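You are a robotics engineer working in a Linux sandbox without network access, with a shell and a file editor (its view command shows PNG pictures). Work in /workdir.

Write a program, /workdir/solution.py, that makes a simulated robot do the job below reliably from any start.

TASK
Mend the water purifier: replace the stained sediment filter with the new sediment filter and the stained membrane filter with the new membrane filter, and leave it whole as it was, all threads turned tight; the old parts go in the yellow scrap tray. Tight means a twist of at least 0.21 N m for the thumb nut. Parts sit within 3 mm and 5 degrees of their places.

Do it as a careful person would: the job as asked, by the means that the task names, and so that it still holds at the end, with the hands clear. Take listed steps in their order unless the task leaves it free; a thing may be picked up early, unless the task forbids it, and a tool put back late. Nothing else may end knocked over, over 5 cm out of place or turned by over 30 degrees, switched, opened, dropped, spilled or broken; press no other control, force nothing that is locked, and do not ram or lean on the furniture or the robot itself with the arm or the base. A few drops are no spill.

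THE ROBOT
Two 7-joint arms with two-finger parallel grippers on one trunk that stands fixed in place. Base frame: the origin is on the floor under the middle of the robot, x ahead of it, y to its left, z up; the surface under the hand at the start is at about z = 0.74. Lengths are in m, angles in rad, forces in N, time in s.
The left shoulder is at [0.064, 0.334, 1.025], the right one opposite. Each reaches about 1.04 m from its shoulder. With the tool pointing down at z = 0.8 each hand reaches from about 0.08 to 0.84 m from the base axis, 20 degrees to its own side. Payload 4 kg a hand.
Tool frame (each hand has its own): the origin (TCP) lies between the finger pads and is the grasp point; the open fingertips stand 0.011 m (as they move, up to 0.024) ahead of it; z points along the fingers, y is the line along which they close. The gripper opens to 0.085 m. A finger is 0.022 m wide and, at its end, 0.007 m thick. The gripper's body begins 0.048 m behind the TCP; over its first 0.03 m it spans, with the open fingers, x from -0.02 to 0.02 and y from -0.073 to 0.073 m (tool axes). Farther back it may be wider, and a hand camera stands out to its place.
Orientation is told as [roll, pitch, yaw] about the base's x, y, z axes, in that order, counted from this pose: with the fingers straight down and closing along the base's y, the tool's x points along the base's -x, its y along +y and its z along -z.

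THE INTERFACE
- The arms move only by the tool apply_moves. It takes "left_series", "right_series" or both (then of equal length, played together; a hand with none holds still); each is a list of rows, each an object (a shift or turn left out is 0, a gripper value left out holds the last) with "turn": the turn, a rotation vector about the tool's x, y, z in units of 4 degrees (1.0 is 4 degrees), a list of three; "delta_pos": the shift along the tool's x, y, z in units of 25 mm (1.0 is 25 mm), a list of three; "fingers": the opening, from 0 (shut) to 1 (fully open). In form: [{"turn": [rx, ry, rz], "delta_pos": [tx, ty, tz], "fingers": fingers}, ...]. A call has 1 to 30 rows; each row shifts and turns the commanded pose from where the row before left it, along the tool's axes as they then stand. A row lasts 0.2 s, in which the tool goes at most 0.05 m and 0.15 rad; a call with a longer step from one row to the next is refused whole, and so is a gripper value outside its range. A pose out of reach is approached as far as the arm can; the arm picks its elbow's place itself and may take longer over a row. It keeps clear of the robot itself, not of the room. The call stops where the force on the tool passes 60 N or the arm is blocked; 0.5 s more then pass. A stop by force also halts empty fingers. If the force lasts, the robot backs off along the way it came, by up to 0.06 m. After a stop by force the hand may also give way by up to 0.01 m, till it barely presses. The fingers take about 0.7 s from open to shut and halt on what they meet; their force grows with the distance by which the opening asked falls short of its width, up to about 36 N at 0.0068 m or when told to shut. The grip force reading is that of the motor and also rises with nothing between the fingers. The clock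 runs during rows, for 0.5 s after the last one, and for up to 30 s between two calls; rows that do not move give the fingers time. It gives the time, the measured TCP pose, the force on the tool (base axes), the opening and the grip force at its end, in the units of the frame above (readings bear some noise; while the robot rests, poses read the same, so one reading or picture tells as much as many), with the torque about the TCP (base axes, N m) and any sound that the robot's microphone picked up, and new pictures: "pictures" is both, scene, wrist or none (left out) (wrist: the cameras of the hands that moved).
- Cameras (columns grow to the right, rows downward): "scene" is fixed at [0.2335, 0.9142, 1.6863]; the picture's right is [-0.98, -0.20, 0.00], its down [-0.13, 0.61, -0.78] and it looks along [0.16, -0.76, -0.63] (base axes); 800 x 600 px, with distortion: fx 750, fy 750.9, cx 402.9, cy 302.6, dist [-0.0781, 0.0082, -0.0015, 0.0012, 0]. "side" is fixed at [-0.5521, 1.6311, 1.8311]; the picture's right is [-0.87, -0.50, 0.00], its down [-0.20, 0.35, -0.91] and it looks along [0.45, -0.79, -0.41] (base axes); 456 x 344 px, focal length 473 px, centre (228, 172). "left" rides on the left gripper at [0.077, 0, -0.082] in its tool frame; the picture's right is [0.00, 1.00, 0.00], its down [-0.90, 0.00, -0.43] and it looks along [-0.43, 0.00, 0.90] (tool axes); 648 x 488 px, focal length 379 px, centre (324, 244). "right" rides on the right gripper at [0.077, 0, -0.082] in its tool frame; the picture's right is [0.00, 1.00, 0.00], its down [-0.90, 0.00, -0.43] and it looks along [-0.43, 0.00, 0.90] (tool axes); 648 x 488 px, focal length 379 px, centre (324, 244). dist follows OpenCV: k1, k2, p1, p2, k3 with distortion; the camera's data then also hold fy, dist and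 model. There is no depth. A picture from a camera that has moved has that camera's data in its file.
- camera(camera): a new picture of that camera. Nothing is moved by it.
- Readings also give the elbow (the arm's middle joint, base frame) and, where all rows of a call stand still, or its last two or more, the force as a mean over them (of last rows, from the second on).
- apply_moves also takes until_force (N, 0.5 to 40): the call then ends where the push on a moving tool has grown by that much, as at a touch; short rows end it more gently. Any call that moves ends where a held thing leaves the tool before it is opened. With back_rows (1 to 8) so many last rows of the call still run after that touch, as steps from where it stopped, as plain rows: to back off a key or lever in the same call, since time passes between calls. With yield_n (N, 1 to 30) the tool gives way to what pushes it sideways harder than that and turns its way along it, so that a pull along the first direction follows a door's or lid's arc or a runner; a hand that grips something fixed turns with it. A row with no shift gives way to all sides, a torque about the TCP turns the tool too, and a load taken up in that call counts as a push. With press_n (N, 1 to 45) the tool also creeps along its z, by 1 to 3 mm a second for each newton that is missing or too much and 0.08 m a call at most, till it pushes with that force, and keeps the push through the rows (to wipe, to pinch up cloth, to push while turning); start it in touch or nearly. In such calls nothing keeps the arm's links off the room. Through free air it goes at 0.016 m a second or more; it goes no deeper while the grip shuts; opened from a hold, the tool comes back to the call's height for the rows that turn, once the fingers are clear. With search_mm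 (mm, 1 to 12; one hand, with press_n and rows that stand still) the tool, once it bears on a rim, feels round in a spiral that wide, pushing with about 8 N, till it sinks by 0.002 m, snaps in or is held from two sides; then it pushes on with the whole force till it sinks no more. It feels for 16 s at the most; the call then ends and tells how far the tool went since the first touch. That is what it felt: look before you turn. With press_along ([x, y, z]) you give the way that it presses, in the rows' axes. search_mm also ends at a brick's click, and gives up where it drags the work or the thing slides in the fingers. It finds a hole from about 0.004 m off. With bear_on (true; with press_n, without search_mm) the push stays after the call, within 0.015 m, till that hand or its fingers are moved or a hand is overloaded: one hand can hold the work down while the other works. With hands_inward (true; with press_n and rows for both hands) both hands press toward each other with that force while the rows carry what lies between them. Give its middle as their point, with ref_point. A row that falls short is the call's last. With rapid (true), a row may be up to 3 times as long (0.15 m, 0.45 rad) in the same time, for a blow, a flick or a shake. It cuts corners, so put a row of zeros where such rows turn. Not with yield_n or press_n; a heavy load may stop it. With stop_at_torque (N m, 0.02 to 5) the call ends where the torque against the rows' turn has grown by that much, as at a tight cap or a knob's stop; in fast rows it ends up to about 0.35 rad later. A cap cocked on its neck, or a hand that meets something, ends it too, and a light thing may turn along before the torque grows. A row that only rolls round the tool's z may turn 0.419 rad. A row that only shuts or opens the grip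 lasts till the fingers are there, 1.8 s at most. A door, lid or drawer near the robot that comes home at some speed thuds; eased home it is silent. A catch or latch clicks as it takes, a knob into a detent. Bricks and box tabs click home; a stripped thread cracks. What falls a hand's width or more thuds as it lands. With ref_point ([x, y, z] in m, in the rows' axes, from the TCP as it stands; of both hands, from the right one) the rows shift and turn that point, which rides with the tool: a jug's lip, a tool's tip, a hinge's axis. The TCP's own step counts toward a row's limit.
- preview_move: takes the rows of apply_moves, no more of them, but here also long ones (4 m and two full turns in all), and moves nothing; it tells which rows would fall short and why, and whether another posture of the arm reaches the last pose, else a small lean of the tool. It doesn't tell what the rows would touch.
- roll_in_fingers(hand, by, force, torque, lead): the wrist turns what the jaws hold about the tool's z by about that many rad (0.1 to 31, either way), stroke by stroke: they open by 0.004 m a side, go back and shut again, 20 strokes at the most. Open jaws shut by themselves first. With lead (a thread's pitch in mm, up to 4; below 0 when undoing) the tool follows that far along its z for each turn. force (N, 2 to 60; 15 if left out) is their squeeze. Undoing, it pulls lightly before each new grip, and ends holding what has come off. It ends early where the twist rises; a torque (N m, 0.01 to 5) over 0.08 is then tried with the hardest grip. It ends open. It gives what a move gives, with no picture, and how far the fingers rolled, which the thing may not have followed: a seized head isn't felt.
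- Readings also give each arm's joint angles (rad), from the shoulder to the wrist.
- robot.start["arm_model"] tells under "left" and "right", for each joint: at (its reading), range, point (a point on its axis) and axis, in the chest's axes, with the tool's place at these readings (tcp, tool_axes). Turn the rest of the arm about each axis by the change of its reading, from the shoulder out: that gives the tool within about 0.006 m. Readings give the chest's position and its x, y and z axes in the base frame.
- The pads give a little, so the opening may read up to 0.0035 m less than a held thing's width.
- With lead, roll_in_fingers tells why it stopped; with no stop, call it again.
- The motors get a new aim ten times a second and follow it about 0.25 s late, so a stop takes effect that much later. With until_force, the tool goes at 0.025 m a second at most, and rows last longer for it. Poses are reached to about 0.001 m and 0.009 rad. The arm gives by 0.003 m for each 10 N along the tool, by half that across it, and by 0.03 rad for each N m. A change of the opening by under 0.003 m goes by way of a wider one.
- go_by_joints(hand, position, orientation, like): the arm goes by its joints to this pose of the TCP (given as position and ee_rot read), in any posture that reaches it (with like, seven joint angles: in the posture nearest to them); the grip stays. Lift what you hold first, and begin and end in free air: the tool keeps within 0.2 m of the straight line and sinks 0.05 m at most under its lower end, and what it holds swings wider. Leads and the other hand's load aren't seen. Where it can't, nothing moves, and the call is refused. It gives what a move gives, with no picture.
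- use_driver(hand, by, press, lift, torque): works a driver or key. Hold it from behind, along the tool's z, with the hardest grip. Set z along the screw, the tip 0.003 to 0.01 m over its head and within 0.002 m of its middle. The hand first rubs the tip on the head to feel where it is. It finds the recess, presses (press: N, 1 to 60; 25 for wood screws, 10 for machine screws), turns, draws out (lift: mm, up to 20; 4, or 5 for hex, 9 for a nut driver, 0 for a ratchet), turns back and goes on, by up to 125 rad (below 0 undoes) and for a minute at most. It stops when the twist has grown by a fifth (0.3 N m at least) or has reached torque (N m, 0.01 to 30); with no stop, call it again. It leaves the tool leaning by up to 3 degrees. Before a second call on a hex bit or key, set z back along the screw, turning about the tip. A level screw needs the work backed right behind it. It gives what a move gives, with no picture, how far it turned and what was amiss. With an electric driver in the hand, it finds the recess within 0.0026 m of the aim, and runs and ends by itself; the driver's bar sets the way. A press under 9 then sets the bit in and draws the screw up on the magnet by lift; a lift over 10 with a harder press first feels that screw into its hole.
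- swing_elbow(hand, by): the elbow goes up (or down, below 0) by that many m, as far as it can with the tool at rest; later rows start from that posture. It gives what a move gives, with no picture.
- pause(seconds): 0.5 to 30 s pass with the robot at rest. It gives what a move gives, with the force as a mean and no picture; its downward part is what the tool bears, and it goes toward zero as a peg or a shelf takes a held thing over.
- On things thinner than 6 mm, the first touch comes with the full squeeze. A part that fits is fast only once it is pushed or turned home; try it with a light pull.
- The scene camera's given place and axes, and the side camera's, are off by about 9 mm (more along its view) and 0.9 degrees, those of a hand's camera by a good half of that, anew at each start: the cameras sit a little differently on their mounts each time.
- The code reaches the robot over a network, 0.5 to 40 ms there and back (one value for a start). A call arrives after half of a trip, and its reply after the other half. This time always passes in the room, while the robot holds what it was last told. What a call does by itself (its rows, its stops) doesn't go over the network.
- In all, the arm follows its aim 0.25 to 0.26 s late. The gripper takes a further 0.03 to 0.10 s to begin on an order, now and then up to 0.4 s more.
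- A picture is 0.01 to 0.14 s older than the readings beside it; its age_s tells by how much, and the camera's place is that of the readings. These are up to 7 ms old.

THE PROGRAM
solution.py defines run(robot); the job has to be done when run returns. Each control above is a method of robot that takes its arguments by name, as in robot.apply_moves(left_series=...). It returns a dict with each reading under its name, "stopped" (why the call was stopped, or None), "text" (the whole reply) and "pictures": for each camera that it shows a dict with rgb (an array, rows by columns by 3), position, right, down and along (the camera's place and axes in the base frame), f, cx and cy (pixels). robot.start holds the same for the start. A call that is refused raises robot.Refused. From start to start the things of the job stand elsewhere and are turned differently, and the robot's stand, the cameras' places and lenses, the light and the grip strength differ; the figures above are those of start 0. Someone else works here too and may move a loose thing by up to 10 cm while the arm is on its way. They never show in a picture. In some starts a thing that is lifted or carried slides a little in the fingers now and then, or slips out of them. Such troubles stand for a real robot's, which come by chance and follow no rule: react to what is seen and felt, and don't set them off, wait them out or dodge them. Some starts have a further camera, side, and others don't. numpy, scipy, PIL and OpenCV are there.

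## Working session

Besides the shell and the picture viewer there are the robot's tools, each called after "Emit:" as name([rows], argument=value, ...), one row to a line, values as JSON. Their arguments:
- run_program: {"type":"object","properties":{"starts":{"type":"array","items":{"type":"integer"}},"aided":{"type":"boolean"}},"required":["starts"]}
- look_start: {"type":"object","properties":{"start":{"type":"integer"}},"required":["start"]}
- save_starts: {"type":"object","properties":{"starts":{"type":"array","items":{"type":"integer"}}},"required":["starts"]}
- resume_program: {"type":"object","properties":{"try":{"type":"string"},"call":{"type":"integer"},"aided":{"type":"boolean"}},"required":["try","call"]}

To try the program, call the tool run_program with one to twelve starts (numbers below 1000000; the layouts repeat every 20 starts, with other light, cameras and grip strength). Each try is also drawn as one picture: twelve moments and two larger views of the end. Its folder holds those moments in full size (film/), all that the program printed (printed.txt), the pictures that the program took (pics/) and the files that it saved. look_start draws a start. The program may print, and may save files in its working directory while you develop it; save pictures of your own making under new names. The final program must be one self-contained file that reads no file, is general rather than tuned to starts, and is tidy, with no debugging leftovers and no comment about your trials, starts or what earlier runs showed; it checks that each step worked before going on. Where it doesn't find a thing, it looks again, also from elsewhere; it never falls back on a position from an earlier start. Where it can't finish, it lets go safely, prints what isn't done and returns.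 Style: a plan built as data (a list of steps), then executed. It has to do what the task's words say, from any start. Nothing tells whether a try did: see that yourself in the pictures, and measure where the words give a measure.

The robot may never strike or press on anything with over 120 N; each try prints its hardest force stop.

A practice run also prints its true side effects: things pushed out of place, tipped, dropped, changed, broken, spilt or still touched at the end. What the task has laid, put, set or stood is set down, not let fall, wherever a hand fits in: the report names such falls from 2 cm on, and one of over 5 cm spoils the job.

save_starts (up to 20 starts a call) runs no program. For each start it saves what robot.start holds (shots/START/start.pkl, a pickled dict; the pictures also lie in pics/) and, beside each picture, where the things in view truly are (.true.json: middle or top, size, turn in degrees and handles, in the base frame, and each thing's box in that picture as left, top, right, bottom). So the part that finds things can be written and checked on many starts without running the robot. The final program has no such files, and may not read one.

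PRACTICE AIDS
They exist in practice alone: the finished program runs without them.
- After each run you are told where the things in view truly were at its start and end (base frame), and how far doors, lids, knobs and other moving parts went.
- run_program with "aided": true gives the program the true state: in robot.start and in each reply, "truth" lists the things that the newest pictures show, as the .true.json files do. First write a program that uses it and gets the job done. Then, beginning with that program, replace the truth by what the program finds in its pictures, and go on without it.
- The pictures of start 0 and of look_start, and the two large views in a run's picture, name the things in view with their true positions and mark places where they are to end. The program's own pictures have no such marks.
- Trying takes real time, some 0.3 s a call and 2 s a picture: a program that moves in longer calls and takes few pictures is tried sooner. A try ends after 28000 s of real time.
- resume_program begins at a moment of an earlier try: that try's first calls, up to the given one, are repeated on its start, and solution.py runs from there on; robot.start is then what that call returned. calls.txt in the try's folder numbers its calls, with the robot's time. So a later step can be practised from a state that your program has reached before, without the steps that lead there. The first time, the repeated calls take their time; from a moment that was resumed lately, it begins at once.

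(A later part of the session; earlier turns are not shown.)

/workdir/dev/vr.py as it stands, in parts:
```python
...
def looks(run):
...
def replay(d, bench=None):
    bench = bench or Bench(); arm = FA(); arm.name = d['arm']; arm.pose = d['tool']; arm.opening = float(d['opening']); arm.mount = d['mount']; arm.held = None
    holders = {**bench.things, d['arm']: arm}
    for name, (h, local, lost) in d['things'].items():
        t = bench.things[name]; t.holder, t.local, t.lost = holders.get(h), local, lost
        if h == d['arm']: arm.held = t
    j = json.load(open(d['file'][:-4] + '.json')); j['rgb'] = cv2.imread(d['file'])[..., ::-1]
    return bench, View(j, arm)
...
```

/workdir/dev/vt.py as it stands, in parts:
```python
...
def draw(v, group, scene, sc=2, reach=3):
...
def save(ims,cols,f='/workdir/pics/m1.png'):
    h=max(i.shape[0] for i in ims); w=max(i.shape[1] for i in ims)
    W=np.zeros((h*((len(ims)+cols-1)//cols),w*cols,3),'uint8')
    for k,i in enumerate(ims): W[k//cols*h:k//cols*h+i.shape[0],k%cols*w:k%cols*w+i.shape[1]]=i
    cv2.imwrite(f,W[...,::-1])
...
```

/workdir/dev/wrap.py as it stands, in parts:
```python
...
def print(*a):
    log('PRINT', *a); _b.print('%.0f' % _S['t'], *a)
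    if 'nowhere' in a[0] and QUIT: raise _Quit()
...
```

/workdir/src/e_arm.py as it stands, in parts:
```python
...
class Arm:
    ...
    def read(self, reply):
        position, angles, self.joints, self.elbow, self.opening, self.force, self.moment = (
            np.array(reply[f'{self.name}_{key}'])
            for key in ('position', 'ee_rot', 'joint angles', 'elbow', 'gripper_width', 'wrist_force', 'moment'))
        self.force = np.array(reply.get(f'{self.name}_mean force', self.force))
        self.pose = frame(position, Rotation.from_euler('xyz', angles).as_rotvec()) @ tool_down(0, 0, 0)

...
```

```bash
cd /workdir && cat src/g_job.py
```

```text
# ---------------------------------------------------------------- the job

PITCH = 0.00125 / (2 * np.pi)   # a nut's rise for each radian
THREAD = 0.0078                 # a loose nut rests this far above its seat
SLACK = 0.009                   # a part may have slid this far in the fingers; any rim would hold it up higher
WIGGLES = (0.0008, 0.0016, 0.0024, 0.0032, 0.0016, 0.004, 0.0016)


class Job:
    """The steps of the job. Each checks its own result, and can be begun again after a Trouble."""

    def __init__(self, robot):
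        self.arms = [Arm(robot, 'right'), Arm(robot, 'left')]
        self.bench = Bench()

    # ---- looking

    def use(self, arm):
        """Get the other arm out of the way, and this one's camera calibrated."""
        for other in self.arms:
            if other is not arm:
                other.travel(other.rest)
        if not arm.calibrated and not self.bench.base.lost:
            self.calibrate(arm, [], FIXED)

    def calibrate(self, arm, views, play):
        """Fit the camera's place on the hand to views of the purifier from all around."""
        base = self.bench.base
        place = transform(base.pose, np.array([-0.1 * (arm.name == 'left'), 0, 0]))[:2]
        for turn in (0.9, 2.5, 4.1):
            arm.travel(arm.drawn_in(tool_down(*place, 1.07, arm.easy_yaw(place, turn))))
            views.append(arm.look())
        if fit(base, views, self.bench.scene, play, calibrate=True, reaches=(20, 12, 6, 3, 2)) < SURE:
            arm.mount = np.eye(4)
            base.lost = True
            raise Trouble('the purifier does not look as it should')
        arm.calibrated = True

    def survey(self):
        """Find all things, and where the table is free."""
        arm, bench = self.arms[0], self.bench
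        self.use(arm)
        views = []
        for viewpoint in SURVEY:
            arm.travel(tool_down(*viewpoint))
            views.append(arm.look())
        bench.base.local, bench.base.lost = np.eye(4), False
        bench.base.local = candidates(bench.base, views, list(bench.things.values()), TABLE)[0]
        self.calibrate(arm, views, ON_TABLE)
        self.search(views)
        bench.table = Table(views, bench.scene)

    def search(self, views=()):
        """Find the things that are lost, looking from one place after another."""
        arm, viewpoints = self.arms[0], iter(SURVEY + SEARCH if not views else SEARCH)
        while True:
            lost = [thing for thing in self.bench.things.values()
                    if thing.lost and not (views and self.bench.locate(thing, views))]
            if not lost:
                return
            viewpoint = next(viewpoints, None)
            if viewpoint is None:
                raise Trouble(f'the {lost[0].name} is nowhere to be seen')
            self.use(arm)
            arm.travel(tool_down(*viewpoint))
            views = [arm.look()]

    def sight(self, arm, thing=None):
        """Look whether all is where it was, and make sure of one thing's place. Gives the view."""
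        view = arm.look()
        for moved in self.bench.review(view, thing and (thing.holder or thing)):
            raise Trouble(f'the {moved.name} is not where it was')
        return view

    # ---- handling

    def arm_for(self, kind, *poses):
        """The arm that can lift a thing at all of these poses; the right one where both can with ease."""
        def margin(arm):
            return min(min(arm.ceiling(pose[:2, 3]) for pose in poses) - FREE - kind.grip, 0.03)
        arm = max(self.arms, key=margin)
        return arm if margin(arm) >= 0 else None

    def grasp(self, arm, thing, goal=None):
        """Shut the fingers on a thing, after a look from high up and another from close by."""
        bench, kind = self.bench, thing.kind
        in_row = thing.holder is bench.base and kind is not NUT
        yaws = heading(thing.pose) + np.array([0, np.pi]) if kind.period else YAWS
        if in_row and not kind.period:
            yaws = heading(bench.base.pose) + np.array([0, np.pi])
        heights = height_map([other for other in bench.scene if other is not thing])
        score = bench.ease(arm, kind, heights * (thing.holder is not bench.base), thing.pose[2, 3] + kind.grip,
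                           thing.pose[None, :2, 3], yaws)[:, 0]
        if kind.period and goal is not None:
            score -= 0.002 * arm.strain(goal[:2, 3], yaws - heading(thing.pose) + heading(goal))
        yaw = yaws[score.argmax()]
        self.use(arm)
        arm.come_over(hold_pose(kind, thing.pose, yaw), CLEAR + kind.grip)
        arm.grip(kind.opening)
        for _ in range(2):
            self.sight(arm, thing)
            arm.move(shifted(hold_pose(kind, thing.pose, yaw), (0, 0, 0.05)) if thing.pose[2, 3] < 0.85
                     else arm.under_ceiling(hold_pose(kind, thing.pose, yaw), thing.pose[2, 3] + kind.grip + 0.04))
        if arm.move(hold_pose(kind, thing.pose, yaw), step=0.005, until_force=5):
            raise Trouble(f'the fingers met something on their way to the {thing.name}')
        arm.grip(0)
        if abs(arm.opening - kind.width) > 0.004:
            arm.grip(kind.opening)
            raise Trouble(f'the fingers did not get hold of the {thing.name}')

    def lift(self, arm, thing):
        """Take up the thing that is between the shut fingers."""
        turn = np.round(wrap(heading(arm.pose) - heading(thing.pose)) / np.pi) * np.pi * (thing.kind.period > 0)
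        along, _, below = transform(np.linalg.inv(arm.pose), thing.pose[:3, 3])
        before = thing.holder, thing.local
        thing.holder, thing.local = arm, frame((along, 0, below)) @ np.linalg.inv(tool_down(0, 0, 0, turn))
        arm.held = thing
        if arm.feel(min(0.03, arm.ceiling(arm.aim[:2, 3]) - arm.aim[2, 3]), force=12, step=0.005):
            arm.held, (thing.holder, thing.local) = None, before
            arm.grip(thing.kind.opening)
            raise Trouble(f'the {thing.name} is stuck')
        arm.rise(CLEAR + thing.kind.grip)

    def fetch(self, thing, goal=None):
        """Get a thing into a hand that can bring it to the goal, if need be by way of the other. Gives that arm."""
        goals = [] if goal is None else [goal]
        while thing.holder not in self.arms or (goals and not thing.holder.serves(thing.kind, goal)):
            if thing.holder in self.arms:
                arms = [thing.holder, self.arm_for(thing.kind, goal)]
                if arms[1] is None:
                    raise Trouble(f'the place for the {thing.name} is out of reach')
                self.set_down(thing, self.bench.free_spot(thing, arms))
            arm = self.arm_for(thing.kind, thing.pose, *goals) or self.arm_for(thing.kind, thing.pose)
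            if arm is None:
                raise Trouble(f'the {thing.name} is out of reach')
            self.grasp(arm, thing, goal)
            self.lift(arm, thing)
        return thing.holder

    def let_go(self, thing, holder, local=None):
        """Open the fingers and rise from a thing, which is now in this holder."""
        arm = thing.holder
        thing.put(thing.pose, holder)
        if local is not None:
            thing.local = local
        self.withdraw_from(arm, thing.kind)

    def withdraw_from(self, arm, kind):
        arm.held = None
        arm.grip(kind.opening)
        arm.rise(CLEAR + kind.grip)

    def set_down(self, thing, spot, holder=None):
        """Set the held thing down at a spot on the table or in the tray, and see that it stands there."""
        arm, bench = thing.holder, self.bench
        arm.come_over(spot, CLEAR + thing.kind.grip)
        self.sight(arm, holder)
        arm.move(shifted(spot, (0, 0, 0.025)))
        if not arm.feel(-0.045, force=3, step=0.003):
            raise Trouble(f'the {thing.name} found nothing to stand on')
        thing.put(level(*thing.pose[:2, 3], spot[2, 3] - thing.kind.grip, heading(thing.pose)), arm)
        self.let_go(thing, holder)
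        if fit(thing, [arm.look()], bench.scene) < SURE:
            thing.put(thing.pose)
            thing.lost = True
            raise Trouble(f'the {thing.name} is not where it was set down')

    def insert(self, thing, rest=0.0):
        """Bring a thing to its seat and lower it till it bears, so far above that; nudge it off any rim."""
        bench, kind = self.bench, thing.kind
        arm = self.fetch(thing, bench.seat(thing))
        place = bench.seat(thing)[:2, 3]
        turn = 0.0
        if kind is NUT:
            turn = arm.easy_yaw(place) - heading(bench.base.pose)
        elif not kind.period:
            turn = min((0, np.pi), key=lambda flip: arm.strain(place, heading(bench.base.pose) + flip))

        def goal(rise):
            return bench.seat(thing) @ level(0, 0, rest + rise, turn) @ np.linalg.inv(thing.local)

        aside = goal(0)[:3, 1] * np.sign(goal(0)[:2, 1] @ (arm.chain.shoulder[:2] - place))
        arm.come_over(shifted(goal(0), 0.06 * aside), CLEAR + kind.grip)
        self.sight(arm, bench.base)
        arm.come_over(goal(0), CLEAR + kind.grip)
        if kind is not PLATE:
            arm.move(arm.under_ceiling(goal(0), goal(0.04)[2, 3]))
            self.sight(arm, bench.base)
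        arm.move(arm.under_ceiling(goal(0), goal(0.038 if kind is not NUT else 0.018)[2, 3]))
        for radius in WIGGLES:
            touched = arm.feel(goal(-0.008)[2, 3] - arm.aim[2, 3], force=2, step=0.0012)
            if not touched:
                break
            if arm.pose[2, 3] < goal(0.0025 if kind is NUT else SLACK)[2, 3] or kind is NUT and self.on_stud(arm):
                return arm
            arm.wiggle(radius)
        self.set_down(thing, bench.free_spot(thing, [arm]))
        raise Trouble(f'the {thing.name} does not go into its place')

    def check_seated(self, arm, thing):
        """See that a part sits in its place."""
        bench, seat = self.bench, thing.local
        view = self.sight(arm, bench.base)
        support = fit(thing, [view], bench.scene, reaches=(7, 3, 2))
        off, thing.local = apart(thing.local, seat), seat
        if support < SURE or off > 0.003:
            raise Trouble(f'the {thing.name} does not sit in its place')

    def regrip(self, arm, nut, way, least=0.8):
        """Take a new hold on a nut if little room is left for a stroke one way. Gives how long that can be."""
        wall = self.bench.table.wall
        if arm.spin_room(way, wall) < least:
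            arm.grip(NUT.opening)
            arm.spin(-way * arm.spin_room(-way, wall), nut.pose[2, 3] + NUT.grip - arm.aim[2, 3])
            if arm.spin_room(way, wall) < 0.8:
                raise Trouble(f'the arm has no room to turn the {nut.name}')
            arm.grip(0)
            if abs(arm.opening - NUT.width) > 0.004:
                raise Trouble(f'the fingers lost their hold on the {nut.name}')
        return arm.spin_room(way, wall)

    def stroke(self, arm, nut, angle, **options):
        """Turn a nut along its thread. Gives whether the guard on the torque ended that."""
        yaw = heading(arm.aim) + angle / 2
        stopped = arm.spin(angle, PITCH * angle, **options)
        nut.local = shifted(nut.local, (0, 0, PITCH * (angle / 2 + wrap(heading(arm.aim) - yaw))))
        return stopped

    def run_down(self, arm, nut, gap):
        """Turn a nut down till it is so far above its seat. Gives whether it got stiff before that."""
        while (angle := (self.bench.gap(nut) - gap) / PITCH) > 0.3:
            if self.stroke(arm, nut, -min(self.regrip(arm, nut, -1), angle),
                           step=0.4 if self.bench.gap(nut) > 0.0015 else 0.2, stop_at_torque=0.12):
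                return True
        return False

    def on_stud(self, arm):
        """Whether the held nut is hemmed in from both sides."""
        start, blocked = arm.aim, []
        for side in (1, -1):
            blocked.append(arm.move(start @ frame((0, 0.003 * side, 0)), step=0.001, until_force=4))
            arm.move(start)
        return all(blocked)

    def on_thread(self, arm, nut):
        """Whether a light pull shows the held nut to be on its thread. If not, it stays lifted."""
        start = arm.aim
        held = arm.feel(0.005, force=3.5, step=0.001)
        if held:
            arm.move(start)
        else:
            nut.local = shifted(nut.local, (0, 0, 0.005))
        return held

    def hold_nut(self, nut):
        arm = self.arm_for(NUT, nut.pose)
        if arm is None:
            raise Trouble(f'the {nut.name} is out of reach')
        self.grasp(arm, nut)
        return arm

    # ---- the steps

    def unscrew(self, nut):
        if nut.holder is not self.bench.base:
            return
        arm = self.hold_nut(nut)
        for _ in range(20):
            self.stroke(arm, nut, self.regrip(arm, nut, 1))
            if self.bench.gap(nut) > 0.7 * THREAD and not self.on_thread(arm, nut):
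                return self.lift(arm, nut)
        raise Trouble(f'the {nut.name} does not come off')

    def lay_aside(self, thing):
        if thing.holder is None:
            return
        arm, plate = self.fetch(thing), self.bench.things['clamp plate']
        taken = []
        if plate.holder is self.bench.base:
            spot = self.bench.free_spot(plate, self.arms[:1])
            taken = [Thing('room for the plate', PLATE, None, level(*spot[:2, 3], TABLE, heading(spot)))]
        self.set_down(thing, self.bench.free_spot(thing, [arm], taken))

    def scrap(self, thing):
        tray = self.bench.tray
        if thing.holder is not tray:
            arm = self.fetch(thing, tray.pose)
            self.set_down(thing, self.bench.scrap_spot(thing, arm), tray)

    def put_in(self, thing):
        if thing.holder is self.bench.base:
            arm = self.arm_for(thing.kind, thing.pose)
            self.grasp(arm, thing)
            self.lift(arm, thing)
        arm = self.insert(thing)
        arm.feel(-0.012, force=8, step=0.0015)
        self.let_go(thing, self.bench.base, self.bench.seats[thing.name])
        self.check_seated(arm, thing)

    def screw_on(self, nut):
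        """Start a nut on its stud, and run it down till it is nearly home."""
        bench = self.bench
        if nut.holder is bench.base:
            arm = self.hold_nut(nut)
        else:
            arm = self.insert(nut, THREAD)
            arm.feel(-0.006, force=2, step=0.001)
            arm.held, nut.holder, nut.local = None, bench.base, shifted(bench.seats[nut.name], (0, 0, THREAD))
        for gap in (THREAD - 0.003, 0.001):
            self.run_down(arm, nut, gap)
            if not self.on_thread(arm, nut):
                self.lift(arm, nut)
                self.set_down(nut, bench.free_spot(nut, [arm]))
                raise Trouble(f'the {nut.name} did not take the thread')
        self.withdraw_from(arm, NUT)

    def tighten(self, nut, torque=None):
        """Turn a nut down till it bears on the plate, and then on to a torque."""
        arm = self.hold_nut(nut)
        while self.run_down(arm, nut, -0.004):
            if torque is None or self.wrench(arm, nut, torque):
                nut.local = self.bench.seats[nut.name]
                return self.withdraw_from(arm, NUT)
        nut.local = self.bench.seats[nut.name]
        raise Trouble(f'the {nut.name} does not get tight')

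    def wrench(self, arm, nut, torque):
        """Turn a nut in small steps. Gives whether the twist reached the torque, or all that the fingers can give."""
        twists, least = [0.0] * 3, 1.0
        for _ in range(int(self.regrip(arm, nut, -1, least=1.6) / 0.08)):
            self.stroke(arm, nut, -0.08, step=0.05)
            twists.append(arm.moment[2])
            means, least = np.convolve(twists, np.ones(3) / 3, 'valid'), min(least, arm.opening)
            slipping = means.max() > 0.7 * torque and twists[-1] < means.max() / 2 and arm.opening > least + 0.001
            if means[-1] >= torque or slipping:
                return True
        return False

    def withdraw(self):
        for arm in self.arms:
            arm.travel(arm.rest)

    # ---- running them

    def back_off(self):
        """Bring both hands up into free air."""
        for arm in self.arms:
            if not arm.held and arm.opening < NUT.opening - 0.004:
                arm.grip(NUT.opening)
            arm.rise(CLEAR + (arm.held.kind if arm.held else NUT).grip)

    def give_up(self):
        """Set down whatever is held, and get the hands clear."""
        for arm in self.arms:
            if arm.held:
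                self.attempt(Job.lay_aside, [arm.held.name])
        self.attempt(Job.withdraw, [])

    def attempt(self, step, arguments):
        """Do a step, starting it again after a Trouble. Gives whether it got done."""
        arguments = [self.bench.things.get(argument, argument) for argument in arguments]
        for count in range(6):
            try:
                if count:
                    self.back_off()
                if self.bench.table and step is not Job.withdraw:
                    self.search()
                step(self, *arguments)
                return True
            except Trouble as trouble:
                print(f'{step.__name__}: {trouble}')
        return False


PLAN = [
    (Job.survey,),
    (Job.lay_aside, 'first pipe'),
    (Job.lay_aside, 'second pipe'),
    (Job.unscrew, 'first nut'),
    (Job.lay_aside, 'first nut'),
    (Job.unscrew, 'second nut'),
    (Job.lay_aside, 'second nut'),
    (Job.lay_aside, 'clamp plate'),
    (Job.scrap, 'stained sediment filter'),
    (Job.put_in, 'new sediment filter'),
    (Job.scrap, 'stained membrane filter'),
    (Job.put_in, 'new membrane filter'),
    (Job.put_in, 'clamp plate'),
    (Job.screw_on, 'second nut'),
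    (Job.screw_on, 'first nut'),
    (Job.tighten, 'first nut'),
    (Job.tighten, 'second nut', 0.45),
    (Job.tighten, 'first nut', 0.45),
    (Job.put_in, 'second pipe'),
    (Job.put_in, 'first pipe'),
    (Job.withdraw,),
]


def run(robot):
    job = Job(robot)
    for index, (step, *arguments) in enumerate(PLAN):
        if not job.attempt(step, arguments):
            job.give_up()
            print('Not done:', '; '.join(' '.join(map(str, [step.__name__, *rest])) for step, *rest in PLAN[index:]))
            return
    print('The purifier is mended.')
```

```bash
cd /workdir && cat dev/wrap.py dev/build.sh dev/l.sh dev/ed.py dev/vr.py; ls dev
```

```text
# ================= practice wrapper (not part of the final program)
import builtins as _b, pickle as _pk, os as _os, time as _time, traceback as _tb
np.set_printoptions(suppress=True, linewidth=250, precision=1)
_S = dict(t=0.0, n=0, truth=None, cpu=0.0)
def log(*a):
    with open('log.txt', 'a') as f: _b.print('%4d %6.1f' % (_S['n'], _S['t']), *a, file=f)
def print(*a):
    log('PRINT', *a); _b.print('%.0f' % _S['t'], *a)
    if 'nowhere' in a[0] and QUIT: raise _Quit()
class _Quit(Exception): pass
QUIT = True
class _Robot:
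    def __init__(s, robot): s._r = robot; s.start = robot.start; s.Refused = robot.Refused
    def __getattr__(s, name):
        if name.startswith('_'): raise AttributeError(name)
        def f(**k):
            _S['n'] += 1
            try: r = getattr(s._r, name)(**k)
            except s.Refused as e:
                log('REFUSED', name, k, e); raise
            _S['t'] = r.get('t', _S['t'])
            if name == 'camera': _S['truth'] = r.get('truth'); return r
            if name == 'pause': return r
            a = k.get('hand') or ('left' if 'left_series' in k else 'right')
            rows = k.get(a + '_series', [])
            what = 'joints' if not rows else 'grip' if 'fingers' in rows[0] else 'rows%d' % len(rows)
            ex = [l[:110] for l in r['text'].split('\n') if not l.startswith(('left_', 'right_', 'chest', 't:', 'hardest', 'stops so far', 'truth')) and 'joints allow' not in l]
            ex = ['FORCE' if 'changed by as much' in l else 'TORQUE' if 'torque grew' in l else l for l in ex]
            log('  ', a[0], what, *[f'{x}={k[x]}' for x in k if x in ('until_force', 'stop_at_torque', 'press_n')], np.array(r[a + '_position']) * 1000, 'rot', r[a + '_ee_rot'], 'F', r[a + '_wrist_force'], 'M', r[a + '_moment'], 'w', r[a + '_gripper_width'], 'elb', np.round(np.array(r[a + '_elbow']) * 100).astype(int), *ex)
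            return r
        return f
def _true(thing):
    if not _S['truth'] or thing.local is None: return ''
    name = {'purifier': 'purifier base', 'scrap tray': 'scrap'}.get(thing.name, thing.name.replace('new ', ''))
    name = 'thumb nut' if 'nut' in name else 'link pipe' if 'pipe' in name else name
    top = max(s.top for s in thing.kind.solids); c = transform(thing.pose, np.array([0, 0, top / 2]))
    xs = [x for x in _S['truth'] if x['name'] == name]
    if not xs: return 'true -'
    x = min(xs, key=lambda x: np.linalg.norm(np.array(x.get('centre', x.get('top'))) - c))
    dy = np.degrees(wrap(heading(thing.pose) - np.radians(x['yaw']), np.pi)) if thing.kind.period else 0
    return f"err {(c - x.get('centre', x.get('top'))) * 1000} {dy:.1f} tilt {x.get('tilt')}"
_fit = fit
def fit(thing, views, scene, *a, **k):
    p = thing.pose; s = _fit(thing, views, scene, *a, **k)
    log('  fit', thing.name, 'sup %.2f' % s, 'moved', (thing.pose - p)[:3, 3] * 1000, 'at', thing.pose[:3, 3] * 1000, '%.1f' % np.degrees(heading(thing.pose)), _true(thing))
    return s
_look = Arm.look
def _dump(job):
    return {t.name: (t.holder.name if t.holder else None, t.local, t.lost) for t in job.bench.things.values()}
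def _lookw(self):
    v = _look(self); job = _S['job']
    with open('views.pkl', 'ab') as f:
        _pk.dump(dict(n=_S['n'], arm=self.name, tool=self.pose, opening=self.opening, mount=self.mount, things=_dump(job), truth=_S['truth']), f)
    log('LOOK', self.name, ('held %s %s' % (self.held.name, _true(self.held))) if self.held else '')
    return v
Arm.look = _lookw
_attempt = Job.attempt
def _attemptw(self, step, arguments):
    _S['index'] += 1
    with open('state%02d.pkl' % _S['index'], 'wb') as f:
        _pk.dump(dict(index=_S['index'], n=_S['n'], t=_S['t'], start={k: _S['start'][k] for k in ('arm_model', 'chest position')}, things=_dump(self), table=self.bench.table and {k: v for k, v in vars(self.bench.table).items()},
                      arms=[dict(mount=a.mount, calibrated=a.calibrated, aim=a.aim, held=a.held and a.held.name) for a in self.arms]), f)
    log('STEP', _S['index'], step.__name__, *arguments, 'cpu %.0f' % _time.process_time())
    return _attempt(self, step, arguments)
Job.attempt = _attemptw
_init = Job.__init__
def _initw(self, robot):
    _init(self, robot); _S['job'] = self; st = _S.get('state')
    if st:
        holders = {**self.bench.things, **{a.name: a for a in self.arms}}
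        for name, (h, local, lost) in st['things'].items():
            t = self.bench.things[name]; t.holder, t.local, t.lost = holders.get(h), local, lost
        self.bench.table = Table.__new__(Table); vars(self.bench.table).update(st['table'])
        for a, d in zip(self.arms, st['arms']):
            vars(a).update(d); a.held = self.bench.things.get(d['held'])
Job.__init__ = _initw
_run = run
def run(robot):
    global PLAN
    robot = _Robot(robot); _S['index'] = -1; plan = PLAN
    if robot.start['t'] > 1:
        st = _S['state'] = _pk.load(open(RESUME, 'rb')); robot.start = {**robot.start, **st['start']}
        _S.update(index=st['index'] - 1, n=st['n'], t=st['t']); PLAN = PLAN[st['index']:]
    if STOP: PLAN = PLAN[:STOP - _S['index'] - 1]
    _S['start'] = robot.start
    try: _run(robot)
    except _Quit: pass
    except Exception:
        log(_tb.format_exc()); raise
    finally: PLAN = plan
    log('END cpu %.0f' % _time.process_time())
#!/bin/bash
# build.sh [final] | build.sh dev [RESUME state file] [STOP index]
cd /workdir; cat src/*.py > solution.py
if [ "$1" != final ]; then cat dev/wrap.py >> solution.py; echo "RESUME, STOP = '$2', ${3:-0}" >> solution.py; fi
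python3 -c "import ast;ast.parse(open('solution.py').read())" && wc -l solution.py
#!/bin/bash
# l.sh rundir : tidy log
sed 's/head pan, tilt: \[[^]]*\]//; s/ elb \[[^]]*\]//; s/  */ /g; s/; the commanded pose is now the measured one//' /workdir/runs/$1/log.txt
def edit(p, *pairs):
    p='/workdir/'+p; s=open(p).read()
    for a,b in pairs:
        assert s.count(a)==1, (p,a,s.count(a))
        s=s.replace(a,b)
    open(p,'w').write(s)
def between(p,a,b,new):
    p='/workdir/'+p; s=open(p).read(); i=s.index(a); j=s.index(b,i); open(p,'w').write(s[:i]+new+s[j:])
# replay of logged views
import sys, pickle, json, glob
exec(''.join(open('/workdir/src/'+f).read() for f in sorted(__import__('os').listdir('/workdir/src'))))
exec('def draw' + open('/workdir/dev/vt.py').read().split('def draw')[1].split('def calibrated')[0])
np.set_printoptions(suppress=True, linewidth=200, precision=1)
class FA:
    pass
def looks(run):
    L = {}
    with open(f'/workdir/runs/{run}/views.pkl', 'rb') as f:
        while True:
            try: d = pickle.load(f)
            except EOFError: break
            L[d['n']] = d
    for d, p in zip(L.values(), sorted([p for p in glob.glob(f'/workdir/runs/{run}/pics/*.png') if '/000_' not in p], key=lambda p: int(p.split('/')[-1].split('_')[0]))): d['file'] = p
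    return L
def replay(d, bench=None):
    bench = bench or Bench(); arm = FA(); arm.name = d['arm']; arm.pose = d['tool']; arm.opening = float(d['opening']); arm.mount = d['mount']; arm.held = None
    holders = {**bench.things, d['arm']: arm}
    for name, (h, local, lost) in d['things'].items():
        t = bench.things[name]; t.holder, t.local, t.lost = holders.get(h), local, lost
        if h == d['arm']: arm.held = t
    j = json.load(open(d['file'][:-4] + '.json')); j['rgb'] = cv2.imread(d['file'])[..., ::-1]
    return bench, View(j, arm)
def err(d, thing):
    name = {'purifier': 'purifier base', 'scrap tray': 'scrap'}.get(thing.name, thing.name.replace('new ', ''))
    name = 'thumb nut' if 'nut' in name else 'link pipe' if 'pipe' in name else name
    top = max(s.top for s in thing.kind.solids); c = transform(thing.pose, np.array([0, 0, top / 2]))
    xs = [x for x in d['truth'] if x['name'] == name]
    if not xs: return np.full(3, np.nan)
    x = min(xs, key=lambda x: np.linalg.norm(np.array(x.get('centre', x.get('top'))) - c))
    return (c - x.get('centre', x.get('top'))) * 1000
base.py
bench0.pkl
bench1.pkl
bench10.pkl
bench11.pkl
bench12.pkl
bench13.pkl
bench14.pkl
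bench15.pkl
bench16.pkl
bench17.pkl
bench18.pkl
bench19.pkl
bench2.pkl
bench3.pkl
bench4.pkl
bench5.pkl
bench6.pkl
bench7.pkl
bench8.pkl
bench9.pkl
build.sh
e1.py
e10.py
e12.py
e13.py
e2.py
e3.py
e4.py
e5.py
e6.py
e7.py
e8.py
e9.py
ed.py
elb.py
kin.py
l.sh
last.sh
lay.py
mont.py
mount0.pkl
mount1.pkl
mount10.pkl
mount11.pkl
mount12.pkl
mount13.pkl
mount14.pkl
mount15.pkl
mount16.pkl
mount17.pkl
mount18.pkl
mount19.pkl
mount2.pkl
mount3.pkl
mount4.pkl
mount5.pkl
mount6.pkl
mount7.pkl
mount8.pkl
mount9.pkl
pipes.pkl
show.py
t1.py
t10.py
t11.py
t12.py
t13.py
t14.py
t15.py
t16.py
t17.py
t18.py
t2.py
t3.py
t4.py
t5.py
t6.py
t7.py
t8.py
t9.py
vr.py
vt.py
wrap.py
x1.py
x2.py
x3.py
x4.py
```

View /workdir/start0/pics/000_scene.png

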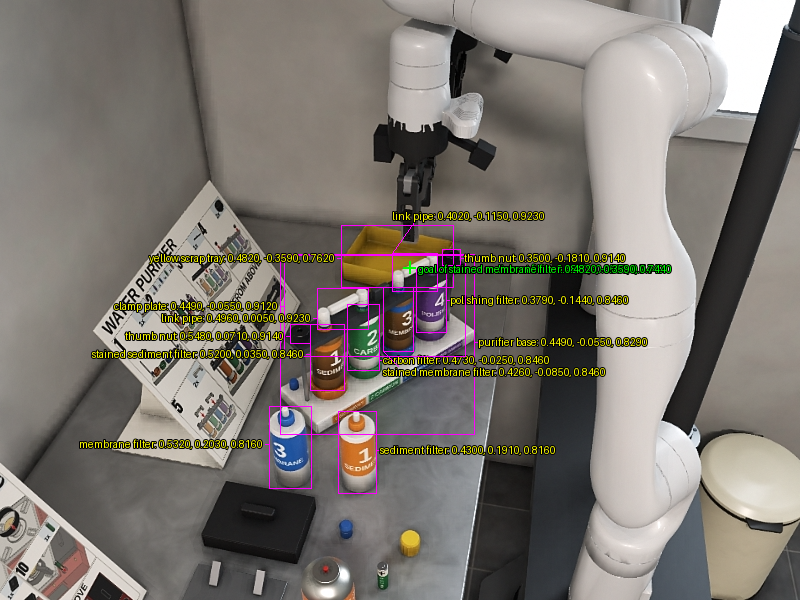

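```bash
cd /workdir && ls runs; ls runs/022_start27; cat dev/t18.py; cat dev/vt.py | head -60; dev/l.sh 022_start27 | grep -n "STEP\|PRINT" | head -50
```

```text
002_start0
003_start0
004_start0
005_start0
006_start0
007_start0
008_start0
009_start12
010_start0
011_start0
012_start0
012_start1
012_start2
012_start3
012_start4
012_start5
012_start6
012_start7
012_start8
012_start9
013_start10
013_start11
013_start12
013_start13
013_start14
013_start15
013_start16
013_start17
013_start18
013_start19
014_start0
014_start3
014_start6
015_start0
016_start0
017_start0
018_start20
019_start3
020_start3
021_start6
022_start21
022_start22
022_start24
022_start25
022_start27
022_start28
022_start29
022_start30
022_start31
022_start32
022_start33
022_start37
calls.txt
film
film.png
log.txt
pics
printed.txt
solution.py
state00.pkl
state01.pkl
state02.pkl
state03.pkl
state04.pkl
state05.pkl
state06.pkl
state07.pkl
state08.pkl
state09.pkl
state10.pkl
state11.pkl
state12.pkl
state13.pkl
state14.pkl
state15.pkl
views.pkl
exec(open('/workdir/dev/vr.py').read())
import functools
looks=functools.lru_cache(None)(looks)
variant=sys.argv[1]
src=open('/workdir/src/c_vision.py').read()
if 'abs' in variant:
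    k=float(variant.split('abs')[1][:3])
    src=src.replace("        offsets = offsets[:-3] + 0.75\n","        offsets = offsets[:-3] + 0.75\n        slope = np.maximum(slope, -%f * slope)\n"%k)
exec(src)
PAINT['snow']=(1.2,1.2,1.2)
if 'top' in variant:
    PIPE.solids+= [Solid('snow',0.0289,0.0291,0.0085,(x,0)) for x in (-0.038,0.038)]
if 'gap' in variant:
    PIPE.solids[0:2]=[Solid('white', 0.02, 0.0265, (0.0275, 0.007)), Solid('white', 0.0155, 0.0285, (0.0275, 0.004))]
data=[x for x in pickle.load(open('/workdir/dev/pipes.pkl','rb')) if x[3]<0.36 and x[0]!='022_start37']
rng=np.random.default_rng(0); R=[]
for run,n,x,dist in data:
    d=looks(run)[n]; T=level(*x['centre'][:2],TABLE,np.radians(x['yaw']))
    if np.hypot(*(T-d['tool'])[:2,3])>0.03: continue
    B,v=replay(d)
    if v.arm.held: continue
    p=Thing('p',PIPE,None,T); S=[t for t in B.scene if t.kind is not PIPE]+[p]; row=[run=='022_start33' and n>750 and d['arm']=='left',dist]
    for off in ((0,0,0,0),(0.004,-0.003,0,0.05),(-0.004,0.003,0,-0.05),(0.02,0,0,0),(-0.02,0,0,0),(0.07,0.01,0,0)):
        p.local=T@level(*off); s=fit(p,[v],S); row+=[s,1000*apart(p.local,T)]
    R.append(row)
R=np.array(R)
for name,m in (('glare',R[:,0]>0),('far',(R[:,0]==0)&(R[:,1]>.24)),('near',(R[:,0]==0)&(R[:,1]<=.24))):
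    a=R[m]; s=a[:,2:8:2]; e=a[:,3:8:2]; f=a[:,8::2][a[:,9::2]>4]
    print(variant,name,m.sum(),'sup min/10/50 %.2f %.2f %.2f'%tuple(np.percentile(s,[0,10,50])),'err 50/90/max %.1f %.1f %.1f'%tuple(np.percentile(e,[50,90,100])),'false sup 50/90/max %.2f %.2f %.2f'%tuple(np.percentile(f,[50,90,100])))
import sys, pickle, glob, time
exec(''.join(open('/workdir/src/'+f).read() for f in ('a_head.py','b_models.py','c_vision.py','d_find.py')))
np.set_printoptions(suppress=True, linewidth=200, precision=1)
class FakeArm:
    def __init__(s): s.mount=np.eye(4); s.held=None
def load(f, arm):
    d=pickle.load(open(f,'rb')); arm.pose=frame(d['p']); arm.pose[:3,:3]=d['R']; arm.opening=d['w']
    v=View(d['pic'],arm); v.truth=d['truth']; v.rgb=d['pic']['rgb']; return v
def rundir(s): return f'/workdir/runs/{12 if s<10 else 13:03d}_start{s}'
NOM={'purifier base':[0],'stained sediment filter':[-.114],'carbon filter':[-.038],'stained membrane filter':[.038],'polishing filter':[.114],'clamp plate':[0],'link pipe':[-.076,.076],'thumb nut':[-.16,.16]}
def true_purifier(truth):
    b=[x for x in truth if x['name']=='purifier base'][0]; a=np.radians(b['yaw']); u=np.array([np.cos(a),np.sin(a)])
    X,P=[],[]
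    for x in truth:
        if x['name'] in NOM:
            s=(np.array(x['centre'][:2])-b['centre'][:2])@u
            X.append(min(NOM[x['name']],key=lambda n:abs(n-s))); P.append(x['centre'][:2])
    k=np.polyfit(X,np.array(P),1)
    return level(*k[1],TABLE,np.arctan2(k[0][1],k[0][0]))
def purifier(pose):
    base=Thing('base',BASE,None,pose); out=[base]
    for c,x in SLOTS.items(): out.append(Thing(c,filter_kind(c,'brown' if c in('orange','blue') else 'white'),base,level(x,0,.03)))
    out.append(Thing('plate',PLATE,base,level(0,0,.155)))
    for s in (-1,1):
        out.append(Thing('nut',NUT,base,level(s*STUD,0,.165))); out.append(Thing('pipe',PIPE,base,level(s*.076,0,.168)))
    return out
def draw(v, group, scene, sc=2, reach=3):
    im=(255*(v.image/1.15).clip(0,1)**0.8).astype('uint8'); im=cv2.resize(im,None,fx=sc,fy=sc,interpolation=cv2.INTER_CUBIC)
    p,n,st=v.expected_edges(group,scene)
    if len(p):
        px=v.project(p); f,c=v.found_edges(p,n,st,reach)
        for a,b,cc in zip(px,f,c):
            ok=cc>0.5 and np.linalg.norm(a-b)<1.5
            cv2.circle(im,tuple(np.round((a+.5)*sc-.5).astype(int)),1,(0,255,0) if ok else (255,0,0),-1)
    return im
def save(ims,cols,f='/workdir/pics/m1.png'):
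    h=max(i.shape[0] for i in ims); w=max(i.shape[1] for i in ims)
    W=np.zeros((h*((len(ims)+cols-1)//cols),w*cols,3),'uint8')
    for k,i in enumerate(ims): W[k//cols*h:k//cols*h+i.shape[0],k%cols*w:k%cols*w+i.shape[1]]=i
    cv2.imwrite(f,W[...,::-1])
def calibrated(s):
    arm=FakeArm(); V=[load(f,arm) for f in sorted(glob.glob(rundir(s)+'/shot_C*.pkl'))]
    T=true_purifier(max((v.truth for v in V),key=len)); S=purifier(T@level(.003,-.003,0,.02))
    sup=fit(S[0],V,S,calibrate=True,reaches=(20,12,6,3,2))
    return arm,V,S,T,sup
def calibrated(s):
    arm=FakeArm(); V=[load(f,arm) for f in sorted(glob.glob(rundir(s)+'/shot_[RC]?.pkl'))]
    T=true_purifier(max((v.truth for v in V),key=len)); S=purifier(T@level(.003,-.003,0,.02))
    sup=fit(S[0],V,S,calibrate=True,reaches=(20,12,6,3,2))
    return arm,V,S,T,sup
def get_mount(s):
    import os
    f=f'/workdir/dev/mount{s}.pkl'
    if not os.path.exists(f):
        arm,V,S,T,sup=calibrated(s); pickle.dump((arm.mount,S[0].pose),open(f,'wb'))
    m,p=pickle.load(open(f,'rb')); arm=FakeArm(); arm.mount=m; return arm,p
def crop(v,group,scene,c,half=70,sc=5):
    im=draw(v,group,scene,sc); u,w=v.project(np.array(c,float)).astype(int)
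    u=np.clip(u,half,648-half); w=np.clip(w,half,488-half)
    return im[(w-half)*sc:(w+half)*sc,(u-half)*sc:(u+half)*sc]
1: 0 0.0 STEP 0 survey cpu 1
36: 29 55.5 STEP 1 lay_aside first pipe cpu 17
57: 50 102.2 STEP 2 lay_aside second pipe cpu 20
89: 70 135.2 STEP 3 unscrew first nut cpu 25
163: 141 259.7 STEP 4 lay_aside first nut cpu 27
177: 153 282.4 STEP 5 unscrew second nut cpu 29
251: 224 409.7 STEP 6 lay_aside second nut cpu 31
267: 235 431.6 STEP 7 lay_aside clamp plate cpu 33
293: 257 463.1 STEP 8 scrap stained sediment filter cpu 35
319: 280 500.9 STEP 9 put_in new sediment filter cpu 37
358: 308 548.2 STEP 10 scrap stained membrane filter cpu 40
383: 329 582.6 STEP 11 put_in new membrane filter cpu 42
449: 390 701.8 STEP 12 put_in clamp plate cpu 46
479: 416 740.5 STEP 13 screw_on second nut cpu 49
565: 490 877.9 STEP 14 screw_on first nut cpu 52
583: 500 895.4 PRINT screw_on: the first nut is not where it was
600: 510 910.8 PRINT screw_on: the fingers met something on their way to the first nut
616: 519 923.7 PRINT screw_on: the fingers met something on their way to the first nut
632: 528 938.1 PRINT screw_on: the fingers met something on their way to the first nut
648: 537 951.6 PRINT screw_on: the fingers met something on their way to the first nut
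665: 546 965.3 PRINT screw_on: the fingers met something on their way to the first nut
666: 546 965.3 STEP 15 withdraw cpu 62
669: 548 972.4 PRINT Not done: screw_on first nut; tighten first nut; tighten second nut 0.45; tighten first nut 0.45; put_in second pipe; put_in first pipe; withdraw
```

```bash
cd /workdir && dev/l.sh 022_start27 | sed -n 565,618p | cut -c1-220; cat > dev/t19.py <<'E'
exec(open('/workdir/dev/vr.py').read())
L=looks('022_start27'); ns=[n for n in L if 490<n<520]; print(ns)
ims=[]
for n in ns[:4]:
    B,v=replay(L[n]); ims.append(draw(v,[B.things['first nut']],B.scene,sc=1))
save(ims,2)
E
OMP_NUM_THREADS=1 python3 dev/t19.py
```

```text
 490 877.9 STEP 14 screw_on first nut cpu 52
 491 882.9 r joints [ 416.7 -232.5 988.1] rot [-0.002, -0.004, -2.89] F [0.2, 0.0, 0.6] M [0.01, 0.03, 0.01] w 0.0446
 492 884.1 r joints [ 458.2 -240.1 987.7] rot [0.002, -0.003, -2.946] F [0.0, 0.1, -0.4] M [-0.03, -0.02, 0.01] w 0.0446
 493 885.8 r joints [ 539.7 -255.9 988.4] rot [0.004, 0.0, -3.011] F [-0.4, 0.1, -0.1] M [0.0, 0.0, 0.01] w 0.0446
 494 888.6 r joints [ 704.7 -285.7 987.3] rot [0.0, -0.002, -2.62] F [0.6, 0.0, 0.3] M [-0.01, 0.03, 0.01] w 0.0446
 495 889.3 r grip [ 704.8 -285.4 987.9] rot [0.002, 0.0, -2.62] F [0.6, 0.7, 0.4] M [0.04, 0.0, -0.03] w 0.0446
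 497 890.4 LOOK right 
 497 890.4 fit first nut sup 0.98 moved [ 0.1 -0.3 -0. ] at [ 704.5 -286. 740. ] -99.4 err [ 0.5 0. -0.3] 0.0 tilt 0
 497 890.4 fit first pipe sup 0.46 moved [ 0.1 0.6 -0. ] at [ 586.3 -196.8 740. ] -90.5 err [ 0.3 0.2 -0.5] -0.5 tilt 0
 497 890.4 fit second pipe sup 0.51 moved [ 0.7 1. -0. ] at [ 640.2 -268.6 740. ] -105.1 err [ 0.2 0.4 -0.5] -0.1 tilt 0
 498 894.4 r rows15 [ 703.9 -285.9 818.7] rot [0.002, 0.0, -2.62] F [0.8, -0.1, 0.1] M [-0.01, 0.03, 0.01] w 0.0446
 500 895.4 LOOK right 
 500 895.4 fit first nut sup 0.00 moved [0. 0. 0.] at [ 704.5 -286. 740. ] -99.4 err [61.5 51. -0.3] 0.0 tilt 0
 500 895.4 fit first nut sup 1.00 moved [-8.4 -3.8 -0. ] at [ 643.6 -337.8 740. ] -92.2 err [ 0.6 -0.8 -0.3] 0.0 tilt 0
 500 895.4 fit first nut sup 0.00 moved [-3.8 1.3 -0. ] at [ 636.2 -296.7 740. ] -99.4 err [-6.8 40.3 -0.3] 0.0 tilt 0
 500 895.4 fit first nut sup 0.00 moved [-8.4 1.1 0. ] at [ 649.6 -239.9 740. ] -99.5 err [ 6.6 97.1 -0.2] 0.0 tilt 0
 500 895.4 fit first nut sup 0.05 moved [ 0.1 2. -0. ] at [ 655.1 -311. 740. ] -99.4 err [12.1 26. -0.3] 0.0 tilt 0
 500 895.4 fit second pipe sup 0.44 moved [-0.1 0.9 -0. ] at [ 639.5 -268.7 740. ] -105.8 err [-0.5 0.3 -0.5] -0.8 tilt 0
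 500 895.4 PRINT screw_on: the first nut is not where it was
 501 898.2 r rows7 [ 704.6 -285.1 989.3] rot [0.002, 0.0, -2.62] F [0.5, 0.4, -1.3] M [0.01, -0.01, -0.03] w 0.0446
 502 900.1 r joints [ 643.3 -337.4 988.2] rot [-0.002, 0.004, -2.62] F [-0.2, 0.0, 0.2] M [0.0, 0.0, -0.01] w 0.0446
 503 900.8 r grip [ 643.5 -337.6 988. ] rot [-0.002, 0.002, -2.62] F [-0.7, -0.4, -0.5] M [0.0, -0.01, 0.0] w 0.0446
 505 901.8 LOOK right 
 505 901.8 fit scrap tray sup 0.39 moved [-5.8 -1.2 -0. ] at [ 421. -392.1 740. ] 87.9 true -
 505 901.8 fit first nut sup 0.98 moved [ 0.4 0.1 -0. ] at [ 644. -337.7 740. ] -90.4 err [ 1. -0.7 -0.3] 0.0 tilt 0
 505 901.8 fit first pipe sup 0.59 moved [-0.1 0.9 -0. ] at [ 586.2 -196.5 740. ] -90.1 err [ 0.2 0.5 -0.5] -0.1 tilt 0
 505 901.8 fit second pipe sup 0.30 moved [ 1.3 3.6 -0. ] at [ 640.8 -266. 740. ] -105.4 err [ 0.8 3. -0.5] -0.4 tilt 0
 505 901.8 fit second pipe sup 0.29 moved [ 3.8 5. -0. ] at [ 640.8 -266. 740. ] -105.4 err [ 0.8 3. -0.5] -0.4 tilt 0
 505 901.8 fit second pipe sup 0.28 moved [-1.4 -6.9 -0. ] at [ 644.6 -247.9 740. ] -99.8 err [ 4.6 21.1 -0.5] 5.2 tilt 0
 505 901.8 fit second pipe sup 0.19 moved [-3. 4.7 -0. ] at [ 670. -281.3 740. ] -97.8 err [ 30. -12.3 -0.5] 7.2 tilt 0
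 506 906.7 r rows15 [ 643.3 -338.3 817.8] rot [-0.002, 0.002, -2.62] F [0.8, -0.4, -0.2] M [0.01, 0.01, 0.0] w 0.0446
 508 907.7 LOOK right 
 508 907.7 fit first nut sup 0.91 moved [-0.3 -0.1 -0. ] at [ 643.7 -337.7 740. ] -81.3 err [ 0.7 -0.7 -0.3] 0.0 tilt 0
 509 908.6 r rows1 [ 643.5 -338. 818.1] rot [-0.002, 0.002, -2.62] F [-0.7, -0.5, 1.0] M [-0.01, 0.0, -0.01] w 0.0446
 510 910.8 r rows11 until_force=5 [ 643.9 -337.9 792.2] rot [-0.002, 0.004, -2.62] F [0.2, -0.1, 0.2] M [-0.01, -0.02, 0.0] w 0.0446 FORCE
 510 910.8 PRINT screw_on: the fingers met something on their way to the first nut
 511 913.0 r rows8 [ 642.6 -338.3 987.2] rot [0.0, 0.002, -2.622] F [-0.5, -0.2, -0.9] M [-0.03, 0.01, -0.01] w 0.0446
 512 913.8 r grip [ 642.8 -337.6 987.7] rot [-0.002, 0.002, -2.62] F [-0.3, 0.2, -0.8] M [0.01, 0.01, 0.03] w 0.0446
 514 914.8 LOOK right 
 514 914.8 fit scrap tray sup 0.39 moved [-5.9 -1.5 -0. ] at [ 421. -392.5 740. ] 87.9 true -
 514 914.8 fit first nut sup 0.91 moved [ 0.3 -0.1 -0. ] at [ 644. -337.8 740. ] -80.5 err [ 1. -0.8 -0.3] 0.0 tilt 0
 514 914.8 fit first pipe sup 0.61 moved [-0.1 0.6 -0. ] at [ 586.2 -196.8 740. ] -90.1 err [ 0.2 0.2 -0.5] -0.1 tilt 0
 514 914.8 fit second pipe sup 0.33 moved [ 0.6 4.6 -0. ] at [ 640.1 -265. 740. ] -105.9 err [ 1.1 3. -0.5] 0.1 tilt 0
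 514 914.8 fit second pipe sup 0.45 moved [-0.6 0.2 -0. ] at [ 639.4 -267.8 740. ] -105.7 err [ 0.4 0.2 -0.5] 0.3 tilt 0
 514 914.8 fit second pipe sup 0.28 moved [-2.1 -6.4 -0. ] at [ 643.9 -247.4 740. ] -100.3 err [ 4.9 20.6 -0.5] 5.7 tilt 0
 514 914.8 fit second pipe sup 0.04 moved [ 0.2 -4. -0. ] at [ 586.2 -224. 740. ] -89.8 err [ 0.2 -27. -0.5] 0.2 tilt 0
 515 919.5 r rows15 [ 643.1 -338. 818. ] rot [-0.002, 0.002, -2.62] F [0.2, 0.7, 0.2] M [-0.02, 0.03, 0.02] w 0.0446
 517 920.5 LOOK right 
 517 920.5 fit first nut sup 0.91 moved [-0.4 0.3 -0. ] at [ 643.6 -337.5 740. ] -70.7 err [ 0.6 -0.5 -0.3] 0.0 tilt 0
 518 921.4 r rows1 [ 643.5 -338. 818.7] rot [-0.002, 0.002, -2.62] F [0.2, 0.0, 0.2] M [0.03, 0.0, 0.01] w 0.0446
 519 923.7 r rows11 until_force=5 [ 643.3 -337.9 789.5] rot [-0.002, 0.002, -2.62] F [-0.3, 0.2, -0.5] M [0.0, -0.01, 0.02] w 0.0446 FORCE
 519 923.7 PRINT screw_on: the fingers met something on their way to the first nut
 520 926.6 r rows8 [ 643.1 -338.5 987.3] rot [-0.002, 0.002, -2.62] F [0.8, 0.0, 0.1] M [0.0, 0.05, 0.0] w 0.0446
 521 927.5 r grip [ 642.7 -337.4 987.5] rot [-0.002, 0.002, -2.62] F [-0.4, 0.0, 0.2] M [-0.01, 0.01, -0.02] w 0.0446
[497, 500, 505, 508, 514, 517]
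```

View /workdir/pics/m1.png

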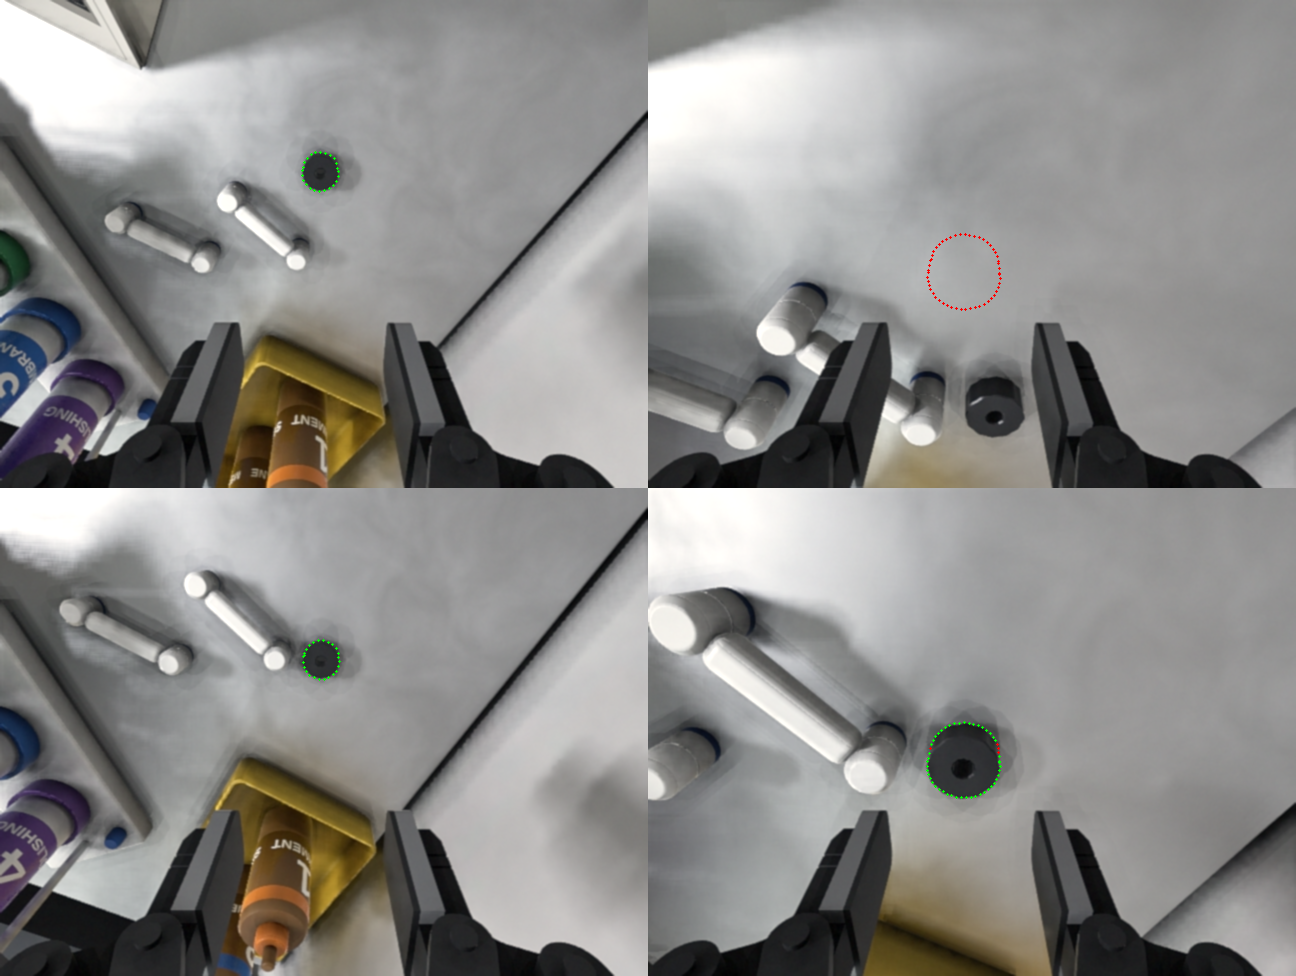

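```bash
cd /workdir && for r in runs/*; do [ -f $r/log.txt ] && grep -q "slipped\|left the tool" $r/log.txt && { echo == $r; n=$(grep -n "slipped\|left the tool" $r/log.txt | head -1 | cut -d: -f1); head -$n $r/log.txt | grep STEP | tail -1;  dev/l.sh $(basename $r) | head -$n | grep -v " fit " | tail -3 | cut -c1-260; }; done; grep -l "left the tool" runs/*/printed.txt runs/*/calls.txt 2>/dev/null
```

```text
== runs/014_start0
 378  676.5 STEP 11 put_in new membrane filter cpu 46
 390 699.9 l grip [531.4 202.9 856.3] rot [0.002, -0.002, 1.569] F [0.1, 0.1, 1.0] M [0.0, 0.01, 0.01] w 0.0515
 391 701.9 l rows7 until_force=12 [531.1 202.9 885.8] rot [0.002, -0.002, 1.569] F [0.1, 0.5, -2.2] M [0.02, -0.02, 0.02] w 0.0515
 392 704.8 l rows8 [ 531.3 201.9 1076.6] rot [-0.002, 0.0, 1.567] F [-0.7, -0.1, 0.1] M [0.0, 0.01, 0.0] w 0.0 heard: thud stopped in row 8 (left hand): the held thing left the tool
== runs/022_start32
  31   64.5 STEP 1 lay_aside first pipe cpu 18
 44 99.3 r joints [ 496.3 -223.2 989.9] rot [0.002, 0.002, -1.574] F [-0.2, -0.2, -0.5] M [-0.03, -0.01, -0.01] w 0.0136
 46 100.3 LOOK right held first pipe err [ 0.1 -0.7 -1.4] -0.2 tilt 0
 47 104.0 r rows17 [ 496.3 -225. 836.1] rot [0.0, 0.002, -1.574] F [0.1, 1.4, -1.2] M [-0.02, 0.0, -0.03] w 0.0 heard: thud stopped in row 15 (right hand): the held thing left the tool
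== runs/022_start37
  28   53.0 STEP 1 lay_aside first pipe cpu 17
 43 89.2 LOOK right held first pipe err [-0.7 0.7 -1.3] 0.1 tilt 0
 44 93.5 r rows17 [414.7 129.3 794.2] rot [0.0, 0.003, -1.046] F [0.1, 0.0, 0.1] M [0.0, 0.01, -0.02] w 0.0 
 44 93.5 PRINT lay_aside: the first pipe slipped out of the fingers
runs/008_start0/printed.txt
```

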